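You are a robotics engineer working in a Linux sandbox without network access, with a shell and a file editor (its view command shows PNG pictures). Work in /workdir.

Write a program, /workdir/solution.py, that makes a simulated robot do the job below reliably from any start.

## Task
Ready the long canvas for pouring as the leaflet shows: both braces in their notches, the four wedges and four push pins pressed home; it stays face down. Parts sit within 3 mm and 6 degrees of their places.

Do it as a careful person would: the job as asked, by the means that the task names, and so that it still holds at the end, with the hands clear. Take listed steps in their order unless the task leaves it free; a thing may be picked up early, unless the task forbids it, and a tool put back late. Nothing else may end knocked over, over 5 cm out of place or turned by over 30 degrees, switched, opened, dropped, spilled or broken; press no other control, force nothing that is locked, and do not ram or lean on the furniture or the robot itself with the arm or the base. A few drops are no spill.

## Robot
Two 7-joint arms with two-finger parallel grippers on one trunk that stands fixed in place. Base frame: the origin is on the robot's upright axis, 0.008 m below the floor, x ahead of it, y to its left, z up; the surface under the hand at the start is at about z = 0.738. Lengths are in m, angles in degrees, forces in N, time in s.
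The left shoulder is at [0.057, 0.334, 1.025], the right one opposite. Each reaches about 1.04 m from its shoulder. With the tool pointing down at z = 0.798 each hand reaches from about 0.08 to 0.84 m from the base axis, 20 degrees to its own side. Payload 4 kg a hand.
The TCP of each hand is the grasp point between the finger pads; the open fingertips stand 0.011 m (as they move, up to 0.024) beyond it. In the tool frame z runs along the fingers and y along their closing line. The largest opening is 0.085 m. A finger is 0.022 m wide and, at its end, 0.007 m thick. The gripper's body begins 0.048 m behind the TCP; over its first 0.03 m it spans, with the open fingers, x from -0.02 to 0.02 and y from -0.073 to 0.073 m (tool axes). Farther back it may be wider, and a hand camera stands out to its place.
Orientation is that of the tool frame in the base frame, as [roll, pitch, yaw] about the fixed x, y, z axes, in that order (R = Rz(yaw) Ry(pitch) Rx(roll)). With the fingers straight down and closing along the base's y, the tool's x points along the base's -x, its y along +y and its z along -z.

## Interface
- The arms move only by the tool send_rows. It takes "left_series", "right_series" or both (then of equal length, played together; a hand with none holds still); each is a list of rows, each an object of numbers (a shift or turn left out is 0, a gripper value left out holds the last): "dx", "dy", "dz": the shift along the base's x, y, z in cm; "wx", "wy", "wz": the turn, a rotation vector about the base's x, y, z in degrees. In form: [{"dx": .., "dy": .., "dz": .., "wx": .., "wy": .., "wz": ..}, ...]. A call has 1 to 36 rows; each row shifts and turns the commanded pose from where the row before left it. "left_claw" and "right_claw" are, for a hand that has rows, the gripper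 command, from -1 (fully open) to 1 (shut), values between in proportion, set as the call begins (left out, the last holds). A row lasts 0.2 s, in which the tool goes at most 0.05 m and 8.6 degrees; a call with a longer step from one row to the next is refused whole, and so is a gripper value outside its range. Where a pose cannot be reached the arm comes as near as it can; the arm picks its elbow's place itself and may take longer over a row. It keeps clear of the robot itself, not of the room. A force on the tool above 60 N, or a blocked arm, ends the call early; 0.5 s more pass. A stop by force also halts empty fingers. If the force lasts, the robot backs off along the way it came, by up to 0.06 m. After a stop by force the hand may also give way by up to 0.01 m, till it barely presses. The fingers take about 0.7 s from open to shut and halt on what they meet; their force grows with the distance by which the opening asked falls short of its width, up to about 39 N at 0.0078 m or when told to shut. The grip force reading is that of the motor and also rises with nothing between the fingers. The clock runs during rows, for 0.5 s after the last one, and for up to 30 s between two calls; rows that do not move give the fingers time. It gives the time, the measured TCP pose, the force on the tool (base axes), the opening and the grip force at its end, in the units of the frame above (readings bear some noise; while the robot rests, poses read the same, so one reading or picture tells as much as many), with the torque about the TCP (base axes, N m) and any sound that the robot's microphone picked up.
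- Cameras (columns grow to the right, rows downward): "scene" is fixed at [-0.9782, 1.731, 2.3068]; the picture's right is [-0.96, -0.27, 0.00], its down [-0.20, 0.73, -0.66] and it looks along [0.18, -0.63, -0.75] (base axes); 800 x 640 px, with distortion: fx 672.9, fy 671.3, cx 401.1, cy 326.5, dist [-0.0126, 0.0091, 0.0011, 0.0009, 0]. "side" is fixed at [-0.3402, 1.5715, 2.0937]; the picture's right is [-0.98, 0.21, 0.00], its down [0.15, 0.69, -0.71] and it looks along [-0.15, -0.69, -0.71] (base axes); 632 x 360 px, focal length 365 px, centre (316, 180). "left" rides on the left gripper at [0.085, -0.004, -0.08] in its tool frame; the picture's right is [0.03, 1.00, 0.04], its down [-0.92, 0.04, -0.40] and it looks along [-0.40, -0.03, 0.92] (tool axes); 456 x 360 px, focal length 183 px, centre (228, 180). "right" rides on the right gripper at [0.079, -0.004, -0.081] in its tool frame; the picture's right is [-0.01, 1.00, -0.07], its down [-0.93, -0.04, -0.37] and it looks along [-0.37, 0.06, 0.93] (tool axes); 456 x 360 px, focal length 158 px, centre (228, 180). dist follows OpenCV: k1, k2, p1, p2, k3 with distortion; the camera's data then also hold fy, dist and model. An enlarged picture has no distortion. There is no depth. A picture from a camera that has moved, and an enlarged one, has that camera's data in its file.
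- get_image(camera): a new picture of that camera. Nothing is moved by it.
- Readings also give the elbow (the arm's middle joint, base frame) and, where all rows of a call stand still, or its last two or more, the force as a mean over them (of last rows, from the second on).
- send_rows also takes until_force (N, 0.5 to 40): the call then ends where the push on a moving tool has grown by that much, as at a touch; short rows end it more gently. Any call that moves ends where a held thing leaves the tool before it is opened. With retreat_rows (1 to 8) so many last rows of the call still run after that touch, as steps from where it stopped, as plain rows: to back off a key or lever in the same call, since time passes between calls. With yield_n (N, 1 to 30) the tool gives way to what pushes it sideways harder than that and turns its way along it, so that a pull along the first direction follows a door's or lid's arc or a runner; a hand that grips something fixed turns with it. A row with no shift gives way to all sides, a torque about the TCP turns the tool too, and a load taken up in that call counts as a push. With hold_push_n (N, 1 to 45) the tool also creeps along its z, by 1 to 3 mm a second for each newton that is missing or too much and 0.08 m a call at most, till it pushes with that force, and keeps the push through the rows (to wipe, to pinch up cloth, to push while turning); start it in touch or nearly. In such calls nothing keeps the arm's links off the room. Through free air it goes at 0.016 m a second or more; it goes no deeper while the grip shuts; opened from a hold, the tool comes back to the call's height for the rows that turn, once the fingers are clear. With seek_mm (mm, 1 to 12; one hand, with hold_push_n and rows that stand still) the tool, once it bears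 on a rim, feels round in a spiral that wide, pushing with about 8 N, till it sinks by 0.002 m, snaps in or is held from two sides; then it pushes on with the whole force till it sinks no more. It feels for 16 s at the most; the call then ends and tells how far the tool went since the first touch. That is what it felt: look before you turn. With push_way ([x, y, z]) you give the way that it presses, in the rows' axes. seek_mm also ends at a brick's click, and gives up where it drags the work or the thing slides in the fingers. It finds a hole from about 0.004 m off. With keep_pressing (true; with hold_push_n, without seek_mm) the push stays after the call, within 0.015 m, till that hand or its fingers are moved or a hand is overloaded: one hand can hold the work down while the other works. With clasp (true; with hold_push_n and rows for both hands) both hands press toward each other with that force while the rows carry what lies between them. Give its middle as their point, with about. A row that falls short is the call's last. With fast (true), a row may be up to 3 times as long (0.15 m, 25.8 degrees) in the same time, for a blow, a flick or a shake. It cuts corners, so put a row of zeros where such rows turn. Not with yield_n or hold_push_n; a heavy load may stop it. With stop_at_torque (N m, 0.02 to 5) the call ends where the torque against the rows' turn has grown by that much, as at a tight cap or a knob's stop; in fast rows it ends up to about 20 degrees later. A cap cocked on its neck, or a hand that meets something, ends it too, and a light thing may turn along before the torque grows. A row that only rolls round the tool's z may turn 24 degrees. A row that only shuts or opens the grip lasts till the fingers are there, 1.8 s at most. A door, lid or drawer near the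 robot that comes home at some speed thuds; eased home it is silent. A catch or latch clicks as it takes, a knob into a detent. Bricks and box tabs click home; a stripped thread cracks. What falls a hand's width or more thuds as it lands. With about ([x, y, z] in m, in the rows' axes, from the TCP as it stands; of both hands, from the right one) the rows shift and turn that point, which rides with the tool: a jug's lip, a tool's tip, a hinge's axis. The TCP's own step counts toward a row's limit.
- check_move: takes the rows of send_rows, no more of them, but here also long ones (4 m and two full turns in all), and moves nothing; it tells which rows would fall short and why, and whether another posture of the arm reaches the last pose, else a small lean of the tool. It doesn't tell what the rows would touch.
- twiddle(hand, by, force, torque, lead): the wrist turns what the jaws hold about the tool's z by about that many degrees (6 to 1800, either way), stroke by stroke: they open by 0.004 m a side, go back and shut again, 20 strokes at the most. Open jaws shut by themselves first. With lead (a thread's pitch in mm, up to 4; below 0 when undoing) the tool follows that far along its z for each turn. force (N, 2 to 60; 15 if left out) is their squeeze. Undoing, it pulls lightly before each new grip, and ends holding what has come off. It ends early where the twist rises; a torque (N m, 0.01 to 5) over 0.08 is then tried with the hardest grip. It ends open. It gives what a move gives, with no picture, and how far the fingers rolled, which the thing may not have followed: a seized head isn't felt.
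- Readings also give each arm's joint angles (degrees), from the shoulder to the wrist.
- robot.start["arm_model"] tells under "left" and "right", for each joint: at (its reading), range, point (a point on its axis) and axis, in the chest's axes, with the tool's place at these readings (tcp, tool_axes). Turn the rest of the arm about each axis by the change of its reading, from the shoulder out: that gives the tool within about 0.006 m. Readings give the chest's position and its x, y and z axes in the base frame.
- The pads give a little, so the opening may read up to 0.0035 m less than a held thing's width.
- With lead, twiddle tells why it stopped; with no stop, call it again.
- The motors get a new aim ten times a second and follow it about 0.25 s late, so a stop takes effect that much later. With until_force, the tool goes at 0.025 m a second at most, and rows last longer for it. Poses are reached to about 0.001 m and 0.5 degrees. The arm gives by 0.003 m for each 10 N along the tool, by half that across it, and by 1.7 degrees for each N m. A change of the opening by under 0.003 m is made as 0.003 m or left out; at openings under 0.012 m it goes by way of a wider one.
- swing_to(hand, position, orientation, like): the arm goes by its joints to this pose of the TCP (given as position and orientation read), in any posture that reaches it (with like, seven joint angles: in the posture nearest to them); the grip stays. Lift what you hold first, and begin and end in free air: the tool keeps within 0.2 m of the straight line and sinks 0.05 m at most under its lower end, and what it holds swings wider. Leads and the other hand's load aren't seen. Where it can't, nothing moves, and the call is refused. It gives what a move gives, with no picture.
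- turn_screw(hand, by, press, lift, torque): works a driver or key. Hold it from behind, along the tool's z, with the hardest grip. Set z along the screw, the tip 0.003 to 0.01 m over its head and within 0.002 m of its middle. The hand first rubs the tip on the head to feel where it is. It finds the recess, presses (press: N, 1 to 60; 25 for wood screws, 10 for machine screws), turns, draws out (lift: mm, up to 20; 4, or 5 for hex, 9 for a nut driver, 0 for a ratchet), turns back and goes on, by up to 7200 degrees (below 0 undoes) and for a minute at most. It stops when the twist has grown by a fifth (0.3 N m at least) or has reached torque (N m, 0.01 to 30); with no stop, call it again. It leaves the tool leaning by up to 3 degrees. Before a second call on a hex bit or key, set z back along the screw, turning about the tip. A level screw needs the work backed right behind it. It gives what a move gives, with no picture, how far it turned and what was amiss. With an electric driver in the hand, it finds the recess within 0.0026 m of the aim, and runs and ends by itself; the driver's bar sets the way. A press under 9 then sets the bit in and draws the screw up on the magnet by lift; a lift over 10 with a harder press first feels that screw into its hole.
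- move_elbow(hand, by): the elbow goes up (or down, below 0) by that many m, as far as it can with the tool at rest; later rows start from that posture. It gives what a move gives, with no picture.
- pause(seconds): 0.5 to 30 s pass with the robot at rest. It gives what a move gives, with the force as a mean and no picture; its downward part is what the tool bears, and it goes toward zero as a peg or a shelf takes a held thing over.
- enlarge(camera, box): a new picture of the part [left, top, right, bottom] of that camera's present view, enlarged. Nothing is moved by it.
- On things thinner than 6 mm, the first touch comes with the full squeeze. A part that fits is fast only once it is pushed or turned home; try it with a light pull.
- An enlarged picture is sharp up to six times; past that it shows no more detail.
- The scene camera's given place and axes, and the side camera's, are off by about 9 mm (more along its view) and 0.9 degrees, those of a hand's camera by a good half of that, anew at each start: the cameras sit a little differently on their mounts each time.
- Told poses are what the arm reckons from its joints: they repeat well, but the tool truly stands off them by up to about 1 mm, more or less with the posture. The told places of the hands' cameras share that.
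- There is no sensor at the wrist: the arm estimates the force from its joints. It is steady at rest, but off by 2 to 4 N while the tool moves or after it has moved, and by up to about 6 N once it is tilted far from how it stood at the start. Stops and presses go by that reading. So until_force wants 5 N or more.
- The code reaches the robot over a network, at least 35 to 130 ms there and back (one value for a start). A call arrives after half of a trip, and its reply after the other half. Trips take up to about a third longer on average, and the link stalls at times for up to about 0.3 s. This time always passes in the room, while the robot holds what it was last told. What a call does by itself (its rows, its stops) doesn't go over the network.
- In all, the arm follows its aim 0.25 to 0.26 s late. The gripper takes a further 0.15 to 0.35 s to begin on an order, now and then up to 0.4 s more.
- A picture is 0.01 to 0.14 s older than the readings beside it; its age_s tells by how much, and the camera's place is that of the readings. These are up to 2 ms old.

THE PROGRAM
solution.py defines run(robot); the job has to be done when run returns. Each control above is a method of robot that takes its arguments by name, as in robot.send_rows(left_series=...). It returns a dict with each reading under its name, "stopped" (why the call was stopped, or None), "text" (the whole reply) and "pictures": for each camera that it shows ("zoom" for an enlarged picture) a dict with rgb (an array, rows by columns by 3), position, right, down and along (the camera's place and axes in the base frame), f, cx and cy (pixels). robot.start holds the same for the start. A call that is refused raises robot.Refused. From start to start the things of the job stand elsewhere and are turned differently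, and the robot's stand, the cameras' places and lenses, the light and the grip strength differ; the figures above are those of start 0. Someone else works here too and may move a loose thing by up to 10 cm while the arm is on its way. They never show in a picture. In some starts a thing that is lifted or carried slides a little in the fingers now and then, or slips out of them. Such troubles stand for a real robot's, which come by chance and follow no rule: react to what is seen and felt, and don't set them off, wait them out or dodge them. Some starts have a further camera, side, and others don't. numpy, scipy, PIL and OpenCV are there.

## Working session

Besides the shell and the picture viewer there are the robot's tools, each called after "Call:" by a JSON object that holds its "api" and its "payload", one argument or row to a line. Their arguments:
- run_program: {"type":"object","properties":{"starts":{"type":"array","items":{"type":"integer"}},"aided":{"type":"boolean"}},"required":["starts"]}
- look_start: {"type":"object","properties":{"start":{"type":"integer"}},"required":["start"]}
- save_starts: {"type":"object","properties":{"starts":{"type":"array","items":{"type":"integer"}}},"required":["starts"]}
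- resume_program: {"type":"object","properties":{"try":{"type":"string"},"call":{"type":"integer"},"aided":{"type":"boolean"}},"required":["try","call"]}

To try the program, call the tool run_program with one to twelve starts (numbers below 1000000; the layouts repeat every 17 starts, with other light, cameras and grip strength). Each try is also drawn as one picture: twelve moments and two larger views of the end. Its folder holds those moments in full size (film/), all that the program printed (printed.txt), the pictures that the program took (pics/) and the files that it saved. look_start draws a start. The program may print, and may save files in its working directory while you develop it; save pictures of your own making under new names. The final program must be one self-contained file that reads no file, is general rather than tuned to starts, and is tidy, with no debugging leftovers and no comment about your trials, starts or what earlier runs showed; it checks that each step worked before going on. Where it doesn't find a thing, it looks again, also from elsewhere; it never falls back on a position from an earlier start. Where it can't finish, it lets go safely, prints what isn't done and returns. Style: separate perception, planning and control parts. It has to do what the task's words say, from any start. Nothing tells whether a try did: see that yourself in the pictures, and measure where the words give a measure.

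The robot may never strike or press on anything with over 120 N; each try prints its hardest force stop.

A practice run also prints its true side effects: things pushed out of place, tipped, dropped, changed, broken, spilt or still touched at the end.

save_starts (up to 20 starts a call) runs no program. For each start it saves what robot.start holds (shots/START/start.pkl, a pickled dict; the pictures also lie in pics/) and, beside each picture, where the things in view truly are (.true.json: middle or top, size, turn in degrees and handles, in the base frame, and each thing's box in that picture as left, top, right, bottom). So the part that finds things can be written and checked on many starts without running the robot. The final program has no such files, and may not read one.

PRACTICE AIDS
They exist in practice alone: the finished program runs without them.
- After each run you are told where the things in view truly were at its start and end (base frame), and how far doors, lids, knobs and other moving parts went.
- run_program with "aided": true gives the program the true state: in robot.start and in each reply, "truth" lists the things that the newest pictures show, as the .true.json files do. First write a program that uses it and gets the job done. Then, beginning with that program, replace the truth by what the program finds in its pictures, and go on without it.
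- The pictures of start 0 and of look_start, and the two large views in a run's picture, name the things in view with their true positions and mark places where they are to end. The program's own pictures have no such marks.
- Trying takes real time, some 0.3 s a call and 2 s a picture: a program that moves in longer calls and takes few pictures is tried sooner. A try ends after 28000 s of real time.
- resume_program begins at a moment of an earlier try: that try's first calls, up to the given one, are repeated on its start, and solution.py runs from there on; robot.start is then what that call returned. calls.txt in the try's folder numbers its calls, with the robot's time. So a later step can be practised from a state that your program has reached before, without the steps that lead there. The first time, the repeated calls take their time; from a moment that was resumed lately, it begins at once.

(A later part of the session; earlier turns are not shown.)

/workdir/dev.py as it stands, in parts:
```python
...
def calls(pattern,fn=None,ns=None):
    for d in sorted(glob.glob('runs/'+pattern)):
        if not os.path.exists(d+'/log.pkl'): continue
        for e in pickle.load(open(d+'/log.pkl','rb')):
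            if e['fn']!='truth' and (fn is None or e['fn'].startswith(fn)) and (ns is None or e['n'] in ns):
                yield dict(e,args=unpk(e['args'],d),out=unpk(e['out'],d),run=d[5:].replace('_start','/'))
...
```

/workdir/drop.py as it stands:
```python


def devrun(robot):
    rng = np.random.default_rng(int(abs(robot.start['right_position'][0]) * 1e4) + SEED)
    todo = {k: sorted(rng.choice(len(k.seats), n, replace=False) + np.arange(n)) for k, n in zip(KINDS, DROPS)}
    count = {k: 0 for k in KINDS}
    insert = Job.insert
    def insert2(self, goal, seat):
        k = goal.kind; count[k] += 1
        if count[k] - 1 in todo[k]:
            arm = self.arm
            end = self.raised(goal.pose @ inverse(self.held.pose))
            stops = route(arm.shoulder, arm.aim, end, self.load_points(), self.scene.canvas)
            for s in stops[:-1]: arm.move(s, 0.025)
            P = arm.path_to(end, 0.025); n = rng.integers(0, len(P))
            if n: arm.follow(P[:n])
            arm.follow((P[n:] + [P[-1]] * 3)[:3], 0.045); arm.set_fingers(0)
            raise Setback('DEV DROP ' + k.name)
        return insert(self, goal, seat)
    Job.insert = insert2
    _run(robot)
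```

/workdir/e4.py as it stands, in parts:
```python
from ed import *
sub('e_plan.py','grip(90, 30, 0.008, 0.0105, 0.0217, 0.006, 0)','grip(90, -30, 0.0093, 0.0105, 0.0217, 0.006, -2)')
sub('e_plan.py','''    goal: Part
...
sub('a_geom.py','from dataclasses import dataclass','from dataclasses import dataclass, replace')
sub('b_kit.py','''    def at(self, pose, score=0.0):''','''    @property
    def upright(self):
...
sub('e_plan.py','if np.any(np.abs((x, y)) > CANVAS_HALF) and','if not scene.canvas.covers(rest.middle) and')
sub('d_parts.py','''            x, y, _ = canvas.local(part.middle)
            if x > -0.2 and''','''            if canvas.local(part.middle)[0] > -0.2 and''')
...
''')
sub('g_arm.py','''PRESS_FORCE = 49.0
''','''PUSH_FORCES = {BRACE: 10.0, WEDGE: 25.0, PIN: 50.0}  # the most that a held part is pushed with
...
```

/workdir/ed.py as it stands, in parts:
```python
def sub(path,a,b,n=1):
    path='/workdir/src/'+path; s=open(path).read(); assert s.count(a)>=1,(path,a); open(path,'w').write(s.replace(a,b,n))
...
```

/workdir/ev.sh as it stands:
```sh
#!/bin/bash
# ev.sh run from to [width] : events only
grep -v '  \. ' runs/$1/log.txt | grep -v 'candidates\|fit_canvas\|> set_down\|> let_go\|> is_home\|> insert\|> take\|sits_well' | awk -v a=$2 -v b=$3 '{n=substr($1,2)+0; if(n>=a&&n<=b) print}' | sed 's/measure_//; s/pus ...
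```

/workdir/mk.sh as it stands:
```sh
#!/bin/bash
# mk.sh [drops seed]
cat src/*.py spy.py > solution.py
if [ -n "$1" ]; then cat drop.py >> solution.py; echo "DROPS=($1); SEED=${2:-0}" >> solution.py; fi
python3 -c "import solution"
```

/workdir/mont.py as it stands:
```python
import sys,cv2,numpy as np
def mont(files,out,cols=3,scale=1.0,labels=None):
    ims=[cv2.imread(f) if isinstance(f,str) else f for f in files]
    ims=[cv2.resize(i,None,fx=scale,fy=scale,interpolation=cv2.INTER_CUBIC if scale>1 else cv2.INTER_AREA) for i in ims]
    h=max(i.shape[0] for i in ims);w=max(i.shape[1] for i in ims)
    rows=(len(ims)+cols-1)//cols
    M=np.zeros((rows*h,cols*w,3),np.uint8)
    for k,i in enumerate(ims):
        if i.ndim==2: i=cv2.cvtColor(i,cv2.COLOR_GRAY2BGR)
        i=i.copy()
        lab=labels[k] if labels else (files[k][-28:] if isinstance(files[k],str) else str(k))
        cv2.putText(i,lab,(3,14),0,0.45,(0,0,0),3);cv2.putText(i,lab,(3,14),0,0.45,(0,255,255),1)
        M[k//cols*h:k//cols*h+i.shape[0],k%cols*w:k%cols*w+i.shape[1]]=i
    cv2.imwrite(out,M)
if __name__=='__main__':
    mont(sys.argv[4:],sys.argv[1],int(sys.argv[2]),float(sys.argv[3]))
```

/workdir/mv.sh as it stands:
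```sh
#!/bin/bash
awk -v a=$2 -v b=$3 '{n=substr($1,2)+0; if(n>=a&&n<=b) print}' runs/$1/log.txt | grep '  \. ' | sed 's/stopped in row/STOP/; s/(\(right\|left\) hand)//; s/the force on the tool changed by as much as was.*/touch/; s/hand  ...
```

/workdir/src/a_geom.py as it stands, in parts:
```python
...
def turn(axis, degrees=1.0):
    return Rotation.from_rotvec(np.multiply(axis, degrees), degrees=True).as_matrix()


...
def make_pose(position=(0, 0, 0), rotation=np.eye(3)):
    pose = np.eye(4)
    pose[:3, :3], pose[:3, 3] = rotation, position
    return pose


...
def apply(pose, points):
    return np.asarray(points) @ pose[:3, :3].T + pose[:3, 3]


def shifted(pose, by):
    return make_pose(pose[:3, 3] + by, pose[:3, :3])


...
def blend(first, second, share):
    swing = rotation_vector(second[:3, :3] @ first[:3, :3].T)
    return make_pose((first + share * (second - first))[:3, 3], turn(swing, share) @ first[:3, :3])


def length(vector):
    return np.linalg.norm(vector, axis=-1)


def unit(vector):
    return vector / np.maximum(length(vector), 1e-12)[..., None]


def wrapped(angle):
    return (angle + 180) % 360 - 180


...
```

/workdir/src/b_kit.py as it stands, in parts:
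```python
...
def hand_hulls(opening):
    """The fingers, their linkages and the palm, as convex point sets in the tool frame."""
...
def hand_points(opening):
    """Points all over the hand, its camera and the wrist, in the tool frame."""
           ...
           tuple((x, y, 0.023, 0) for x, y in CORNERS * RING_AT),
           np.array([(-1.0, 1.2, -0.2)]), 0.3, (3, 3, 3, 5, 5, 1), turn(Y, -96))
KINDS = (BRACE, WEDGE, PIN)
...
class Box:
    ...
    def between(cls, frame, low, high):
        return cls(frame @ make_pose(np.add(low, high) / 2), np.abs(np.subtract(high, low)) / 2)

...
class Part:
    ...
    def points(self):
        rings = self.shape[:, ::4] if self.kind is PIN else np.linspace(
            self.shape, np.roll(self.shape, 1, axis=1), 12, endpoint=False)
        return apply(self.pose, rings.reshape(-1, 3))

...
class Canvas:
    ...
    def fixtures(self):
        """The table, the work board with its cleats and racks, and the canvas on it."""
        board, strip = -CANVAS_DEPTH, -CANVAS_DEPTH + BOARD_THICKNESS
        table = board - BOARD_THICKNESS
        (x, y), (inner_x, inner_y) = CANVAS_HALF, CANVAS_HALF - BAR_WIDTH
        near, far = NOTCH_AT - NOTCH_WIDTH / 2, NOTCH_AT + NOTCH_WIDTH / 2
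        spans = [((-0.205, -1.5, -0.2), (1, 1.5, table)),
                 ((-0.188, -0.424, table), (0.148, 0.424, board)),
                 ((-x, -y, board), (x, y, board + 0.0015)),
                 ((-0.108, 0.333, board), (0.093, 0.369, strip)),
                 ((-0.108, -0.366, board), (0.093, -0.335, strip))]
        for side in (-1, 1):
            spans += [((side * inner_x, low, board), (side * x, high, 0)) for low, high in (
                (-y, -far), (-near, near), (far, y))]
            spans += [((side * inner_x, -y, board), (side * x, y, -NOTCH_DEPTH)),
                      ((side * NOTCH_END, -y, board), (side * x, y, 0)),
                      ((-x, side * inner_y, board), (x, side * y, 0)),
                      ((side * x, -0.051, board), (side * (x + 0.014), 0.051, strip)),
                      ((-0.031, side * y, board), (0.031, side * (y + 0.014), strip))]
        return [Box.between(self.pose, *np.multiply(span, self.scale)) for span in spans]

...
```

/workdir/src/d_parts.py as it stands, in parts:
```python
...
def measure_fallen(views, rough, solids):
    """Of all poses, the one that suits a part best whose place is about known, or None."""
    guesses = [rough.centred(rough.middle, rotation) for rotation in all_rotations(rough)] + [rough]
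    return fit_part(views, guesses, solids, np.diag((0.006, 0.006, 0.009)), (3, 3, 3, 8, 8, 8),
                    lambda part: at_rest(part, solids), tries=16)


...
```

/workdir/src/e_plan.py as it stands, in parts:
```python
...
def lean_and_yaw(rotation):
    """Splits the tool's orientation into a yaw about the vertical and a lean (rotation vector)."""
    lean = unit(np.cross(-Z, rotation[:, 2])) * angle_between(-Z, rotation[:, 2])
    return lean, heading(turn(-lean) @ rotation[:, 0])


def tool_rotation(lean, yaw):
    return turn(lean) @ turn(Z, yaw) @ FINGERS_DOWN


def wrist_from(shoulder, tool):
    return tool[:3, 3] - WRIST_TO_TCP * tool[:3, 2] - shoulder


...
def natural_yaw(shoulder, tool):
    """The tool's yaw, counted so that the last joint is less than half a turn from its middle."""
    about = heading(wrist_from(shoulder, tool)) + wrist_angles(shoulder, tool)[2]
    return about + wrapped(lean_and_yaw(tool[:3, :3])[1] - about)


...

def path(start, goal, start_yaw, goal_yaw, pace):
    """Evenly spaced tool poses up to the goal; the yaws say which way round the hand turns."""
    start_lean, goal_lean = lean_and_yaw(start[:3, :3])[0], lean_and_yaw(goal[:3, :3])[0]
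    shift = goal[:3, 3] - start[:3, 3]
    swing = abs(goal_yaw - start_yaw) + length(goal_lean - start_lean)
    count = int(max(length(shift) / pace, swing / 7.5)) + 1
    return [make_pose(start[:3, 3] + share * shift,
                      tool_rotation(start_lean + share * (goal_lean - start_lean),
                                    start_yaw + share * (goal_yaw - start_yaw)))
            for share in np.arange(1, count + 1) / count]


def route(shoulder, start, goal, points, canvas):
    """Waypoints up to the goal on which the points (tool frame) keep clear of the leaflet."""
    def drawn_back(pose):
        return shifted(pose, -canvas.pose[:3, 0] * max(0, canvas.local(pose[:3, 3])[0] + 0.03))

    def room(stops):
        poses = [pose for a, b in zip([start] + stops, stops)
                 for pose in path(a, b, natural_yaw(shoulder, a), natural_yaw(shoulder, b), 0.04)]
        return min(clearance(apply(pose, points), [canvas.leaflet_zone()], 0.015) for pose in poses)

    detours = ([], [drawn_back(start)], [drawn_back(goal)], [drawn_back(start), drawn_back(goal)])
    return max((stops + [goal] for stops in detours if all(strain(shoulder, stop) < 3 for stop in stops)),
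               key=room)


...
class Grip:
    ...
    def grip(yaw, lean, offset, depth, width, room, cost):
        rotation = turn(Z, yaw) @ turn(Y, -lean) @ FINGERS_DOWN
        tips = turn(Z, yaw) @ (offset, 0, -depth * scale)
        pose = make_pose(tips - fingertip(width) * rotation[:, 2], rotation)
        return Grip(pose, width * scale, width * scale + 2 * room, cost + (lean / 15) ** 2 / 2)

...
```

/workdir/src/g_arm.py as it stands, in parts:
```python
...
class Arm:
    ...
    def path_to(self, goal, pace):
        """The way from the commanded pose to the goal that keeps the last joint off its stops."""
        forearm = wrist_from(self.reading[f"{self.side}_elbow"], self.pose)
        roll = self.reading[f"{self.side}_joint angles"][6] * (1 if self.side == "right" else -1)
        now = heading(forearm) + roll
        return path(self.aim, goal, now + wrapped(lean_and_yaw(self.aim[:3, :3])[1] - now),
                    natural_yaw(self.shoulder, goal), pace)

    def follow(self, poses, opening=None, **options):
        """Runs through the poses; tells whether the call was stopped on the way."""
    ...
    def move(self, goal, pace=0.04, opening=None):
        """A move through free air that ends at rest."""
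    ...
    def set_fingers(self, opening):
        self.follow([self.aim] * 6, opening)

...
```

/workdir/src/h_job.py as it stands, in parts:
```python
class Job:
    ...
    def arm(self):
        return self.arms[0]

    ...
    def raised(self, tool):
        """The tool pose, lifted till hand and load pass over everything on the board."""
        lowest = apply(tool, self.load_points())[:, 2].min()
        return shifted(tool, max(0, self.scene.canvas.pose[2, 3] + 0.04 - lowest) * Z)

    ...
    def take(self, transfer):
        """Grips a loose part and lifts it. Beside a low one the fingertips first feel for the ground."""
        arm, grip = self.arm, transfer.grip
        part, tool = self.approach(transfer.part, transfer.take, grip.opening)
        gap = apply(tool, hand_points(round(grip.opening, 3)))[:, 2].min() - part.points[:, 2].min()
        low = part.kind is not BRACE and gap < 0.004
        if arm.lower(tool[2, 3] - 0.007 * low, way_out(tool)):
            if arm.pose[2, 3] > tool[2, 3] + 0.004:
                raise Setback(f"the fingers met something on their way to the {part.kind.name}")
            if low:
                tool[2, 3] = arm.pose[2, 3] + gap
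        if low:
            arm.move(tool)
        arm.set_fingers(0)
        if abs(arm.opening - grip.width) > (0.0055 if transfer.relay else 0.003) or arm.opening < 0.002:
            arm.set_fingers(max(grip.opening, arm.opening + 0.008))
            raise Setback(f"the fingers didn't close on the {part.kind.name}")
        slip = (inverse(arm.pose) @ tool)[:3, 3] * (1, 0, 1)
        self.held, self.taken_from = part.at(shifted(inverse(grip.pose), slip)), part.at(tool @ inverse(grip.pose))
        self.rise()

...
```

View /workdir/v/a.png

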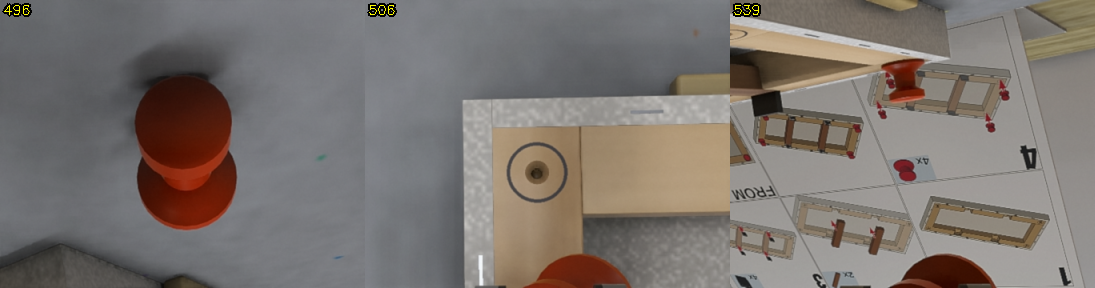

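```bash
cd /workdir && cat > t9.py <<'EOF'
from dev import *
T=make_pose([0.3386,-0.0882,0.7751],Rotation.from_euler('xyz',[163.4,66.4,123.0],degrees=True).as_matrix())
P=hand_points(0.036); W=apply(T,P); i=W[:,2].argmin(); print(P[i],W[i])
e=list(calls('012_start13','measure_fallen',[494]))[0]; p=e['out']; print(p.points[:,2].min(),p.pose)
EOF
python3 t9.py; grep '^\[500\]' runs/012_start13/log.txt; grep -n "82[2-7]\.[0-9] " runs/012_start13/calls.txt | cut -c1-400
```

```text
[ 0.1  -0.02 -0.08] [ 0.2461 -0.023   0.7119]
0.7530212660712509 [[-0.4756  0.4874 -0.7323  0.3479]
 [-0.3714  0.6434  0.6694 -0.0947]
 [ 0.7974  0.5904 -0.1249  0.7637]
 [ 0.      0.      0.      1.    ]]
[500]   . 825.5 r [0.3386, -0.0882, 0.7751] [163.4, 66.4, 123.0] F [0.2, 2.7, 1.8] w 0.0367 q [ 91  65  13 107  48  63   8] stopped in row 14 (right hand): the force on the tool changed by as much as was asked; the commanded pose now lies on the row's line, as far
499:499 822.2 s send_rows
500:500 825.5 s send_rows
501:501 826.9 s send_rows
```

```bash
cd /workdir && python3 - <<'EOF'
from ed import *
sub('b_kit.py','((-0.205, -1.5, -0.2), (1, 1.5, table))','((-1, -1.5, -0.2), (1, 1.5, table))')
sub('b_kit.py','(3, 3, 3, 5, 5, 1), turn(Y','(3, 3, 3, 5, 5, 0.05), turn(Y')
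sub('d_parts.py','''np.diag((0.006, 0.006, 0.009)), (3, 3, 3, 8, 8, 8),
                    lambda''','''np.diag((0.006, 0.006, 0.009)),
                    np.maximum(rough.kind.doubt, (0, 0, 0, 8, 8, 0)), lambda''')
sub('h_job.py','apply(tool, hand_points(round(grip.opening, 3)))[:, 2].min() - part','apply(tool, np.vstack(hand_hulls(grip.opening)))[:, 2].min() - part')
between('e_plan.py','def path','def route','''def path(shoulder, start, goal, start_yaw, pace):
    """Evenly spaced tool poses up to the goal, bent outward where the wrist would pass too near the shoulder.

    start_yaw tells how far round the hand is wound at the start.
    """
    start_lean, goal_lean = lean_and_yaw(start[:3, :3])[0], lean_and_yaw(goal[:3, :3])[0]
    shift, spin = goal[:3, 3] - start[:3, 3], natural_yaw(shoulder, goal) - start_yaw
    count = int(max(length(shift) / pace, (abs(spin) + length(goal_lean - start_lean)) / 7.5)) + 1
    poses = [start]
    for share in np.arange(1, count + 1) / count:
        pose = make_pose(start[:3, 3] + share * shift,
                         tool_rotation(start_lean + share * (goal_lean - start_lean), start_yaw + share * spin))
        wrist = wrist_from(shoulder, pose)
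        lack = np.sqrt(max(0.18 ** 2, 0.27 ** 2 - wrist[2] ** 2)) - length(wrist[:2])
        pose = shifted(pose, max(0, lack) * unit(wrist * (1, 1, 0)))
        pieces = int(length((pose - poses[-1])[:3, 3]) / 0.045) + 1
        poses += [blend(poses[-1], pose, (piece + 1) / pieces) for piece in range(pieces)]
    return poses[1:]


''')
sub('e_plan.py','path(a, b, natural_yaw(shoulder, a), natural_yaw(shoulder, b), 0.04)','path(shoulder, a, b, natural_yaw(shoulder, a), 0.04)')
sub('g_arm.py','''path(self.aim, goal, now + wrapped(lean_and_yaw(self.aim[:3, :3])[1] - now),
                    natural_yaw(self.shoulder, goal), pace)''','''path(self.shoulder, self.aim, goal, now + wrapped(lean_and_yaw(self.aim[:3, :3])[1] - now), pace)''')
EOF
timeout 570 python3 t7.py | sed 's/([^)]*)//g'| cut -d'|' -f2; ./ev.sh 012_start16 224 330;  ./mv.sh 012_start16 265 290 170
```

```text
 R4>R3.8 R4>R3.8 R4>R4.0 R4>R3.9 
 R4>R3.6 R4>R3.7 R4>R3.8 R4>R3.6 
 R4>R3.7 R4>R3.7 R4>R3.9 R4>R3.8 
 R4>R3.7 R4>R3.9 R4>R4.0 R4>R3.9 
 R5>R4.4 R5>R4.3 R5>R4.5 R5>R4.5 
 R4>R4.2 R5>R4.3 R5>R4.4 R5>R4.2 
 R4>R3.5 R4>R3.6 R4>R3.7 R4>R3.6 
 R4>R4.1 R4>R4.1 R5>R4.2 R5>R4.2 
 R5>R4.4 R5>R4.4 R5>R4.5 R5>R4.5 
 R4>R4.2 R5>R4.3 R5>R4.4 R5>R4.3 
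 R4>R3.8 R4>R3.8 R4>R3.9 R4>R3.9 
 R5>R4.1 R5>R4.2 R5>R4.3 R5>R4.3 
 R5>R4.2 R5>R4.2 R5>R4.3 R5>R4.2 
 R4>R3.9 R4>R3.9 R5>R4.0 R5>R4.0 
 R4>R3.8 R4>R3.8 R4>R4.0 R4>R3.9 
 R4>R3.7 R4>R3.8 R4>R3.9 R4>R3.9 
 R4>R3.9 R4>R3.9 R4>R4.0 R4>R4.0 
[224] !! Setback: DEV DROP wedge
[230] loose <wedge [0.5584 0.0499 0.7605] yaw 73.1 tilt 0.1 s 0.75 err [-1.6 0.9 0.5] tyaw 73.0 ttilt 0>
[230] plan (0.0832 -0.0667 0.0146 90) <right cost 0.5 grip [0. 0. 0.0132] lean 0 w 0.0061/0.0201>)
[232] again <wedge [0.5027 0.0916 0.7653] yaw 91.8 tilt 1.4 s 0.77 err [-1.3 0.6 0.3] tyaw -89.0 ttilt 0>
[238] held <wedge [ 0.5792 -0.3208 0.8315] yaw -87.6 tilt 0.2 s 0.66 err [-0.8 0.2 0.5] tyaw 92.0 ttilt 1>
[241] > push_down
[252] seated <wedge [ 0.5812 -0.3191 0.7743] yaw 92.8 tilt 1.7 s 0.63 err [-0.8 1.9 0.3] tyaw 92.0 ttilt 0>
[252] < is_home True
[260] plan (-0.0832 0.0667 0.0146 90) <right cost 0.4 grip [0. 0. 0.0132] lean 0 w 0.0061/0.0201>)
[262] again <wedge [0.5584 0.0497 0.7605] yaw 73.3 tilt 0.0 s 0.84 err [-1.6 0.7 0.5] tyaw 73.0 ttilt 0>
[269] held <wedge [ 0.4107 -0.1929 0.8306] yaw 92.3 tilt 0.2 s 0.67 err [-1.3 0.1 0.6] tyaw 92.0 ttilt 1>
[273] > push_down
[285] seated <wedge [ 0.4101 -0.1924 0.7755] yaw 92.4 tilt 1.5 s 0.67 err [-0.9 0.6 1.5] tyaw 92.0 ttilt 0>
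[285] < is_home True
[293] plan (-0.0832 -0.0667 0.0146 90) <right cost 0.4 grip [0. 0. 0.0132] lean 0 w 0.0061/0.0201>)
[295] again <wedge [0.3941 0.0876 0.7654] yaw 90.1 tilt 0.7 s 0.74 err [-0.9 -0.4 0.4] tyaw -90.0 ttilt 0>
[303] held <wedge [ 0.4154 -0.325 0.831 ] yaw -87.9 tilt 0.1 s 0.67 err [-0.6 0. 0. ] tyaw 92.0 ttilt 1>
[305] > push_down
[316] seated <wedge [ 0.4151 -0.3253 0.7755] yaw 92.0 tilt 1.9 s 0.69 err [-0.9 1.7 1.5] tyaw 92.0 ttilt 0>
[316] < is_home True
[324] plan (0.0780 0.1775 0.0230 0) <right cost 0.1 grip [0. 0. 0.0099] lean 0 w 0.0220/0.0360>)
[326] again <pin [ 0.5823 -0.6028 0.7667] yaw 2.4 tilt 0.8 s 0.81 err [-0.7 2.2 0.7] tyaw -179.0 ttilt 0>
[265] . 443.3 r [0.5581 0.0497 0.7875] [179.9 0.0 73.1] F [-1.1 0.1 2.5] w 0.02 q [35 57 -5 63 5 60 33] 
[266] . 445.7 r [0.5581 0.0497 0.7877] [179.9 0.0 73.1] F [-1.0 0.1 2.8] w 0.006 q [35 57 -5 63 5 60 33] 
[267] . 448.6 r [0.5581 0.0494 0.8584] [179.9 0.0 73.1] F [-1.7 -1.2 0.1] w 0.006 q [35 52 -4 59 4 69 34] 
[268] . 452.0 r [0.4107 -0.1929 0.8578] [-180.0 0.2 92.3] F [-0.1 -0.7 1.0] w 0.006 q [ 12 25 -12 115 8 41 63] 
[270] . 454.2 r [0.4105 -0.193 0.8245] [-180.0 0.2 92.3] F [0.3 -0.9 2.4] w 0.006 q [ 13 29 -11 117 10 35 61] 
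[271] . 455.4 r [0.4105 -0.1929 0.8247] [-180.0 0.2 92.3] F [0.2 -1.0 2.4] w 0.006 q [ 13 29 -11 117 10 35 61] 
[272] . 456.7 r [0.4102 -0.1929 0.825] [-180.0 0.2 92.3] F [-0.5 -1.1 2.2] w 0.006 q [ 13 29 -11 117 10 35 61] 
[273] . 459.9 r [0.4099 -0.1928 0.8033] [-180.0 0.2 92.3] F [0.0 -1.0 2.6] w 0.006 q [ 14 32 -10 118 11 31 60] STOP 13 : touch
[274] . 460.7 r [0.41 -0.1927 0.8031] [-180.0 0.2 92.3] F [-1.1 -1.3 6.4] w 0.006 q [ 14 32 -10 118 11 31 60] 
[275] . 461.5 r [0.41 -0.1928 0.8031] [-180.0 -0.2 92.2] F [-0.1 -2.0 8.1] w 0.006 q [ 13 32 -11 118 11 30 61] 
[276] . 462.3 r [0.4101 -0.1927 0.8029] [-180.0 -0.2 92.2] F [-0.9 -2.0 13.0] w 0.006 q [ 13 32 -10 118 11 30 61] 
[277] . 463.1 r [0.4103 -0.1929 0.8019] [179.9 0.2 92.6] F [-0.3 -1.0 15.1] w 0.006 q [ 14 32 -10 118 11 30 60] heard: snap
[278] . 464.0 r [0.4104 -0.193 0.8019] [-179.8 0.0 92.6] F [0.0 -0.4 2.8] w 0.006 q [ 13 32 -11 118 11 31 61] 
[279] . 466.2 r [0.4103 -0.1931 0.8019] [179.9 -0.2 92.6] F [-0.9 0.0 2.7] w 0.02 q [ 13 32 -11 118 11 30 61] 
[280] . 467.8 r [0.4108 -0.1928 0.8221] [179.9 -0.2 92.6] F [-0.5 -0.3 1.6] w 0.02 q [ 12 30 -12 117 10 34 62] 
[281] . 469.5 r [0.4099 -0.1927 0.8398] [-180.0 -0.2 92.6] F [0.5 0.6 1.9] w 0.02 q [ 12 27 -13 116 9 37 62] 
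[282] . 472.9 r [0.3561 -0.25 0.8732] [-163.1 -6.1 20.4] F [-0.5 -0.2 2.5] w 0.0039 q [-10 17 -9 129 -25 38 44] 
[284] . 475.5 r [0.3335 -0.1948 0.8747] [162.9 -5.7 23.7] F [-0.1 -1.3 0.6] w 0.0039 q [ 66 17 27 130 18 36 -33] 
[286] . 478.1 r [0.3548 -0.4198 0.8681] [-179.9 -6.1 -15.0] F [-1.1 -1.0 1.2] w 0.0039 q [ 6 14 28 133 -15 30 18] 
[288] . 480.9 r [0.3543 -0.1268 0.8682] [-180.0 -6.0 35.6] F [-0.9 0.0 0.1] w 0.0039 q [ 42 18 10 124 -6 32 8] 
[290] . 482.9 r [0.5042 -0.1117 0.8687] [180.0 -5.8 27.3] F [-1.7 -1.1 1.4] w 0.0039 q [ 34 32 13 99 -10 44 10] 
```

```bash
cd /workdir && python3 - <<'EOF'
s=open('drop.py').read()
s=s.replace("""            arm.follow((P[n:] + [P[-1]] * 3)[:3], 0.045); arm.set_fingers(0)
""","""            arm.move(self.raised(arm.aim @ make_pose(rotation=turn(X, rng.choice([-1, 1]) * rng.uniform(8, 25)))))
            arm.set_fingers(0.06); arm.set_fingers(0)
""")
open('drop.py','w').write(s)
EOF
./mk.sh 1,2,1
```

```text
(no output)
```

Call:
{"api": "run_program", "payload": {
  "starts": [7,11,13,14,15],
  "aided": true
}}

```text
start 7: the program ran to its end; ended at 1148 s after 695 calls; force stops 0; side effects: none; picture: runs/013_start7/film.png
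truly, at the start (base frame, m): canvas brace middle [0.477, 0.129, 0.752], turned -85.0 degrees; canvas brace middle [0.334, -0.567, 0.752], turned 179.0 degrees; canvas wedge middle [0.466, 0.073, 0.763], turned 86.0 degrees; giant push pin middle [0.413, -0.607, 0.765], turned -94.0 degrees; canvas wedge middle [0.518, 0.069, 0.763], turned 86.0 degrees; giant push pin middle [0.465, -0.611, 0.765], turned -25.0 degrees; canvas wedge middle [0.571, 0.065, 0.763], turned 84.0 degrees; giant push pin middle [0.518, -0.616, 0.765], turned -94.0 degrees; canvas wedge middle [0.624, 0.061, 0.763], turned 86.0 degrees; giant push pin middle [0.571, -0.62, 0.765], turned -94.0 degrees; long blank canvas middle [0.525, -0.274, 0.758], turned -94.0 degrees; canvas work board middle [0.506, -0.272, 0.744], turned -94.0 degrees; canvas leaflet middle [0.8, -0.297, 0.858], turned -96.0 degrees
truly, at the end (base frame, m): canvas brace middle [0.532, -0.208, 0.765], turned -95.0 degrees; canvas brace middle [0.521, -0.338, 0.765], turned -95.0 degrees; canvas wedge middle [0.44, -0.332, 0.773], turned 85.0 degrees; giant push pin middle [0.465, -0.094, 0.779], turned -34.0 degrees; canvas wedge middle [0.451, -0.201, 0.773], turned 85.0 degrees; giant push pin middle [0.436, -0.439, 0.779], turned 120.0 degrees; canvas wedge middle [0.602, -0.345, 0.773], turned 85.0 degrees; giant push pin middle [0.616, -0.107, 0.779], turned -35.0 degrees; canvas wedge middle [0.613, -0.215, 0.773], turned 85.0 degrees; giant push pin middle [0.588, -0.452, 0.779], turned -65.0 degrees
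140 Setback: DEV DROP brace
246 Setback: DEV DROP wedge
348 Setback: DEV DROP wedge
370 Setback: the right arm stopped in row 8 (right hand): the held thing left the tool; the co
501 Setback: DEV DROP push pin
695 The canvas is ready for pouring.

start 11: the program ran to its end; ended at 1048 s after 653 calls; force stops 0; side effects: none; picture: runs/013_start11/film.png
truly, at the start (base frame, m): canvas brace middle [0.635, 0.157, 0.762], turned -62.0 degrees; canvas brace middle [0.501, -0.541, 0.762], turned -178.0 degrees; canvas wedge middle [0.44, 0.164, 0.773], turned 101.0 degrees; giant push pin middle [0.574, -0.502, 0.775], turned 85.0 degrees; canvas wedge middle [0.492, 0.174, 0.773], turned 101.0 degrees; giant push pin middle [0.625, -0.492, 0.775], turned -79.0 degrees; canvas wedge middle [0.544, 0.185, 0.773], turned 101.0 degrees; giant push pin middle [0.677, -0.481, 0.775], turned -79.0 degrees; canvas wedge middle [0.595, 0.195, 0.773], turned -80.0 degrees; giant push pin middle [0.728, -0.471, 0.775], turned -79.0 degrees; long blank canvas middle [0.591, -0.152, 0.768], turned -79.0 degrees; canvas work board middle [0.573, -0.156, 0.754], turned -79.0 degrees
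truly, at the end (base frame, m): canvas brace middle [0.604, -0.215, 0.775], turned -79.0 degrees; canvas brace middle [0.579, -0.088, 0.775], turned 101.0 degrees; canvas wedge middle [0.525, -0.231, 0.782], turned 101.0 degrees; giant push pin middle [0.384, 0.171, 0.766], turned -124.0 degrees; canvas wedge middle [0.683, -0.2, 0.782], turned 101.0 degrees; giant push pin middle [0.484, 0.003, 0.789], turned -19.0 degrees; canvas wedge middle [0.658, -0.072, 0.782], turned 101.0 degrees; giant push pin middle [0.699, -0.306, 0.789], turned -49.0 degrees; canvas wedge middle [0.5, -0.103, 0.782], turned -78.0 degrees; giant push pin middle [0.632, 0.032, 0.788], turned -19.0 degrees
128 Setback: the brace isn't in its place
144 Setback: DEV DROP brace
179 Setback: the brace isn't in its place
318 Setback: DEV DROP wedge
399 Setback: DEV DROP wedge
494 Setback: DEV DROP push pin
624 Setback: the right arm fell short of a pose
628 Setback: the right arm fell short of a pose
632 Setback: the right arm fell short of a pose
636 Setback: the right arm fell short of a pose
640 Setback: the right arm fell short of a pose
644 Setback: the right arm fell short of a pose
648 Setback: the right arm fell short of a pose
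652 Setback: the right arm fell short of a pose
652 Stopped: no way was found to seat another push pin
653 Not in place: 1 push pin(s)

start 13: the program ran to its end; ended at 1057 s after 619 calls; force stops 0; side effects: none; picture: runs/013_start13/film.png
truly, at the start (base frame, m): canvas brace middle [0.404, -0.105, 0.762], turned -107.0 degrees; canvas brace middle [0.33, -0.848, 0.757], turned 129.0 degrees; canvas wedge middle [0.421, -0.042, 0.774], turned 74.0 degrees; giant push pin middle [0.244, -0.702, 0.775], turned -94.0 degrees; canvas wedge middle [0.474, -0.055, 0.774], turned 76.0 degrees; giant push pin middle [0.304, -0.736, 0.776], turned -104.0 degrees; canvas wedge middle [0.527, -0.068, 0.774], turned 76.0 degrees; giant push pin middle [0.357, -0.749, 0.776], turned -104.0 degrees; canvas wedge middle [0.58, -0.081, 0.774], turned 76.0 degrees; giant push pin middle [0.41, -0.763, 0.776], turned -104.0 degrees
truly, at the end (base frame, m): canvas brace middle [0.439, -0.339, 0.776], turned -104.0 degrees; canvas brace middle [0.406, -0.47, 0.776], turned -104.0 degrees; canvas wedge middle [0.487, -0.49, 0.783], turned -104.0 degrees; giant push pin middle [0.303, -0.558, 0.79], turned -64.0 degrees; canvas wedge middle [0.358, -0.319, 0.783], turned 75.0 degrees; giant push pin middle [0.541, -0.251, 0.79], turned -18.0 degrees; canvas wedge middle [0.519, -0.359, 0.783], turned 76.0 degrees; giant push pin middle [0.454, -0.596, 0.79], turned -104.0 degrees; canvas wedge middle [0.325, -0.449, 0.783], turned -104.0 degrees; giant push pin middle [0.39, -0.213, 0.79], turned -132.0 degrees; long blank canvas middle [0.422, -0.404, 0.769], turned -104.0 degrees; canvas work board middle [0.403, -0.399, 0.754], turned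 -104.0 degrees
111 Setback: DEV DROP brace
258 Setback: DEV DROP wedge
282 Setback: DEV DROP wedge
452 Setback: DEV DROP push pin
619 The canvas is ready for pouring.

start 14: the program ran to its end; ended at 356 s after 206 calls; force stops 0; side effects: none; picture: runs/013_start14/film.png
truly, at the start (base frame, m): canvas brace middle [0.341, -0.154, 0.754], turned -170.0 degrees; canvas brace middle [0.438, -0.602, 0.754], turned -101.0 degrees; canvas wedge middle [0.456, 0.057, 0.766], turned 82.0 degrees; giant push pin middle [0.35, -0.629, 0.768], turned -99.0 degrees; canvas wedge middle [0.509, 0.049, 0.766], turned 81.0 degrees; giant push pin middle [0.403, -0.637, 0.768], turned -40.0 degrees; canvas wedge middle [0.562, 0.041, 0.766], turned 81.0 degrees; giant push pin middle [0.456, -0.645, 0.768], turned 95.0 degrees; canvas wedge middle [0.615, 0.033, 0.766], turned 81.0 degrees; giant push pin middle [0.51, -0.653, 0.768], turned -33.0 degrees; long blank canvas middle [0.49, -0.299, 0.761], turned -99.0 degrees; canvas work board middle [0.471, -0.296, 0.747], turned -99.0 degrees; canvas leaflet middle [0.775, -0.322, 0.858], turned -105.0 degrees
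truly, at the end (base frame, m): canvas brace middle [0.479, -0.364, 0.768], turned 81.0 degrees; canvas brace middle [0.438, -0.602, 0.754], turned -101.0 degrees; canvas wedge middle [0.456, 0.057, 0.766], turned 82.0 degrees; giant push pin middle [0.35, -0.629, 0.768], turned -99.0 degrees; canvas wedge middle [0.509, 0.049, 0.766], turned 81.0 degrees; giant push pin middle [0.403, -0.637, 0.768], turned -40.0 degrees; canvas wedge middle [0.562, 0.041, 0.766], turned 81.0 degrees; giant push pin middle [0.456, -0.645, 0.768], turned 95.0 degrees; canvas wedge middle [0.615, 0.033, 0.766], turned 81.0 degrees; giant push pin middle [0.51, -0.653, 0.768], turned -33.0 degrees; long blank canvas middle [0.49, -0.299, 0.761], turned -99.0 degrees
112 Setback: DEV DROP brace
152 Setback: the right arm fell short of a pose
156 Setback: the right arm fell short of a pose
164 Setback: the right arm fell short of a pose
173 Setback: the right arm fell short of a pose
181 Setback: the right arm fell short of a pose
189 Setback: the right arm fell short of a pose
197 Setback: the right arm fell short of a pose
205 Setback: the right arm fell short of a pose
205 Stopped: no way was found to seat another brace
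206 Not in place: 1 brace(s), 4 wedge(s), 4 push pin(s)

start 15: the program ran to its end; ended at 1158 s after 676 calls; force stops 0; side effects: none; picture: runs/013_start15/film.png
truly, at the start (base frame, m): canvas brace middle [0.52, 0.243, 0.759], turned -69.0 degrees; canvas brace middle [0.433, -0.067, 0.759], turned 175.0 degrees; canvas wedge middle [0.421, 0.267, 0.771], turned 104.0 degrees; giant push pin middle [0.593, -0.408, 0.773], turned -76.0 degrees; canvas wedge middle [0.473, 0.28, 0.771], turned 104.0 degrees; giant push pin middle [0.645, -0.395, 0.773], turned -41.0 degrees; canvas wedge middle [0.526, 0.294, 0.771], turned 104.0 degrees; giant push pin middle [0.698, -0.382, 0.773], turned -76.0 degrees; canvas wedge middle [0.578, 0.307, 0.771], turned -74.0 degrees; giant push pin middle [0.75, -0.369, 0.773], turned -76.0 degrees; long blank canvas middle [0.593, -0.049, 0.766], turned -76.0 degrees; canvas work board middle [0.574, -0.054, 0.751], turned -76.0 degrees
truly, at the end (base frame, m): canvas brace middle [0.609, -0.113, 0.773], turned -76.0 degrees; canvas brace middle [0.576, 0.016, 0.773], turned 104.0 degrees; canvas wedge middle [0.656, 0.037, 0.781], turned 104.0 degrees; giant push pin middle [0.473, 0.104, 0.787], turned -16.0 degrees; canvas wedge middle [0.689, -0.093, 0.781], turned 104.0 degrees; giant push pin middle [0.396, 0.183, 0.764], turned -120.0 degrees; canvas wedge middle [0.495, -0.004, 0.781], turned 102.0 degrees; giant push pin middle [0.711, -0.201, 0.787], turned -45.0 degrees; canvas wedge middle [0.529, -0.134, 0.781], turned -75.0 degrees; giant push pin middle [0.623, 0.142, 0.787], turned -15.0 degrees
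111 Setback: DEV DROP brace
298 Setback: DEV DROP wedge
322 Setback: DEV DROP wedge
353 Setback: the wedge slipped out of the fingers
586 Setback: DEV DROP push pin
647 Setback: the right arm fell short of a pose
651 Setback: the right arm fell short of a pose
655 Setback: the right arm fell short of a pose
659 Setback: the right arm fell short of a pose
663 Setback: the right arm fell short of a pose
667 Setback: the right arm fell short of a pose
671 Setback: the right arm fell short of a pose
675 Setback: the right arm fell short of a pose
675 Stopped: no way was found to seat another push pin
676 Not in place: 1 push pin(s)
```

```bash
cd /workdir && ./mv.sh 013_start11 617 625 230; ./mv.sh 013_start15 641 645 230; ./mv.sh 013_start14 143 153 230; ./ev.sh 013_start14 112 152 130; ./ev.sh 013_start11 110 180 130
```

```text
[617] . 1010.2 r [0.3622 0.0941 0.8757] [-163.0 -6.0 56.3] F [2.0 0.9 -0.1] w 0.0033 q [ 33 38 -18 90 -9 50 16] 
[619] . 1012.2 r [0.311 0.1252 0.8737] [162.9 -5.5 59.7] F [0.9 1.2 0.0] w 0.0033 q [ 74 37 4 91 19 52 -24] 
[621] . 1017.8 r [0.3408 0.1607 0.8554] [150.8 -37.5 13.6] F [0.4 2.4 -1.4] w 0.0351 q [ 94 58 25 70 24 70 -85] right : row 13 (row 13: the arm would meet the other arm; short by 0.004 m and 5.0 degrees)
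[622] . 1018.9 r [0.3409 0.1606 0.8554] [150.8 -37.4 13.6] F [0.3 2.4 -1.7] w 0.0351 q [ 91 57 19 70 29 72 -88] right : row 1
[623] . 1019.6 r [0.3416 0.1609 0.8558] [150.9 -37.8 13.1] F [0.4 1.6 -0.5] w 0.0351 q [ 91 58 19 70 29 72 -89] right : row 1 (row 1: the arm would meet the other arm; short by 0.004 m and 5.0 degrees)
[624] . 1020.8 r [0.3413 0.1613 0.8557] [150.9 -37.8 13.1] F [1.1 2.2 -0.2] w 0.0351 q [ 86 57 8 70 38 76 -94] right : row 1
[625] . 1021.6 r [0.3413 0.162 0.855] [151.0 -38.3 12.6] F [0.8 2.2 -0.3] w 0.0351 q [ 86 57 8 69 38 76 -95] right : row 1 (row 1: the arm would meet the other arm; short by 0.003 m and 4.0 degrees)
[642] . 1119.1 r [0.3199 0.1396 0.8717] [163.0 -5.9 59.6] F [1.0 -0.3 0.1] w 0.0036 q [90 41 31 88 -3 51 -6] 
[644] . 1127.7 r [0.3514 0.1745 0.8529] [150.8 -38.7 17.5] F [2.7 -0.5 -2.2] w 0.0356 q [ 58 70 -57 69 87 106 -110] right : row 12 (row 12: the arm would meet the other arm; short by 0.005 m and 5.0 degrees)
[645] . 1128.6 r [0.3506 0.1736 0.8529] [150.9 -38.6 17.5] F [2.6 -0.3 -2.0] w 0.0356 q [ 58 70 -57 69 87 106 -110] right : row 1
[143] . 245.5 r [0.4678 -0.4635 0.8746] [179.9 -6.2 -17.1] F [-1.8 -1.1 -0.4] w 0.0043 q [-155 -46 -104 110 -55 62 55] 
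[145] . 247.3 r [0.3993 -0.4005 0.9609] [-167.9 -6.8 -5.1] F [0.5 -1.1 1.5] w 0.0043 q [-148 -27 -98 114 -42 72 62] 
[147] . 249.1 r [0.4122 -0.3183 0.9653] [168.1 -5.1 -2.8] F [-0.5 -0.9 0.9] w 0.0043 q [-110 -40 -85 112 -34 66 33] 
[149] . 268.4 r [0.4373 -0.599 0.8423] [-180.0 0.1 -10.9] F [0.7 0.0 1.1] w 0.0043 q [-175 -69 -89 98 -69 88 82] right : row 8 (row 8: joint 1 at its end ; short by 0.004 m and 0.0 degrees)
[150] . 269.3 r [0.4372 -0.5986 0.8423] [-179.8 0.0 -10.9] F [-1.0 -0.9 1.3] w 0.0043 q [-175 -68 -90 98 -69 87 82] right : row 1
[151] . 270.0 r [0.4372 -0.5985 0.8414] [-179.9 0.0 -10.9] F [-1.1 -1.0 1.2] w 0.0043 q [-175 -69 -90 98 -69 87 82] right : row 1 (row 1: joint 1 at its end ; short by 0.003 m and 0.0 degrees)
[152] . 270.9 r [0.4372 -0.5985 0.8415] [-179.9 0.0 -10.9] F [-1.4 -0.9 1.3] w 0.0043 q [-175 -69 -90 98 -69 87 82] right : row 1
[153] . 286.8 r [0.4381 -0.5991 0.8415] [-179.9 0.0 -10.4] F [-0.4 -0.6 1.3] w 0.0043 q [-175 -69 -90 98 -69 87 83] right : row 1 (row 1: joint 1 at its end ; short by 0.003 m and 0.0 degrees)
[112] !! Setback: DEV DROP brace
[118] loose <brace [ 0.3546 -0.1509 0.755 ] yaw 104.9 tilt 0.5 s 0.88 err [-0.4 0.1 1. ] tyaw -165.0 ttilt 0>
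[118] plan (0 -0.0667 0 0) <right cost 0.4 grip [0.0041 0. 0.0129] lean 10 w 0.0233/0.0413>)
[120] again <brace [ 0.3546 -0.1505 0.7555] yaw 105.0 tilt 0.6 s 0.88 err [-0.4 0.5 1.5] tyaw -165.0 ttilt 0>
[126] held <brace [ 0.4303 -0.3564 0.8247] yaw -8.9 tilt 0.3 s 0.82 err [ 0.3 -0.4 0.7] tyaw 81.0 ttilt 1>
[128] > push_down
[148] seated <brace [ 0.4793 -0.3642 0.7695] yaw -9.0 tilt 0.7 s 0.89 err [ 0.3 -0.2 1.5] tyaw 81.0 ttilt 0>
[148] < is_home True
[148] plan (0 0.0667 0 0) None)
[148] > drag
[148] plan_drag [0.0125 0.0156 0. ]
[152] !! Setback: the right arm fell short of a pose
[152] plan (0 0.0667 0 0) None)
[152] > drag
[152] plan_drag [0.0125 0.0156 0. ]
[128] seated <brace [ 0.5808 -0.0876 0.7755] yaw 11.4 tilt 1.3 s 0.89 err [0.8 0.4 0.5] tyaw -79.0 ttilt 0>
[128] < is_home False
[128] !! Setback: the brace isn't in its place
[134] loose <brace [ 0.5807 -0.0877 0.7754] yaw 11.3 tilt 0.8 s 0.89 err [0.7 0.3 0.4] tyaw -79.0 ttilt 0>
[134] plan (0 0.0667 0 0) <right cost 0.1 grip [0. 0. 0.0116] lean 0 w 0.0228/0.0408>)
[136] again <brace [ 0.5803 -0.0878 0.7761] yaw 11.5 tilt 1.8 s 0.86 err [0.3 0.2 1.1] tyaw -79.0 ttilt 0>
[144] !! Setback: DEV DROP brace
[150] loose <brace [ 0.5813 -0.0818 0.7894] yaw 15.0 tilt 11.7 s 0.89 err [-0.7 0.2 -0.6] tyaw 104.0 ttilt 166>
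[150] plan (0 0.0667 0 0) <right cost 0.5 grip [0. 0. 0.0116] lean 0 w 0.0228/0.0408>)
[152] again <brace [ 0.582 -0.0816 0.7899] yaw 15.0 tilt 11.8 s 0.87 err [-0. 0.4 -0.1] tyaw 104.0 ttilt 166>
[158] held <brace [ 0.5298 -0.0982 0.8299] yaw 11.2 tilt 0.1 s 0.78 err [ 0.8 -0.2 -0.1] tyaw 102.0 ttilt 179>
[160] > push_down
[179] seated <brace [ 0.5758 -0.0891 0.7784] yaw 10.9 tilt 0.7 s 0.89 err [-1.2 -0.1 3.4] tyaw 101.0 ttilt 180>
[179] < is_home False
[179] !! Setback: the brace isn't in its place
```

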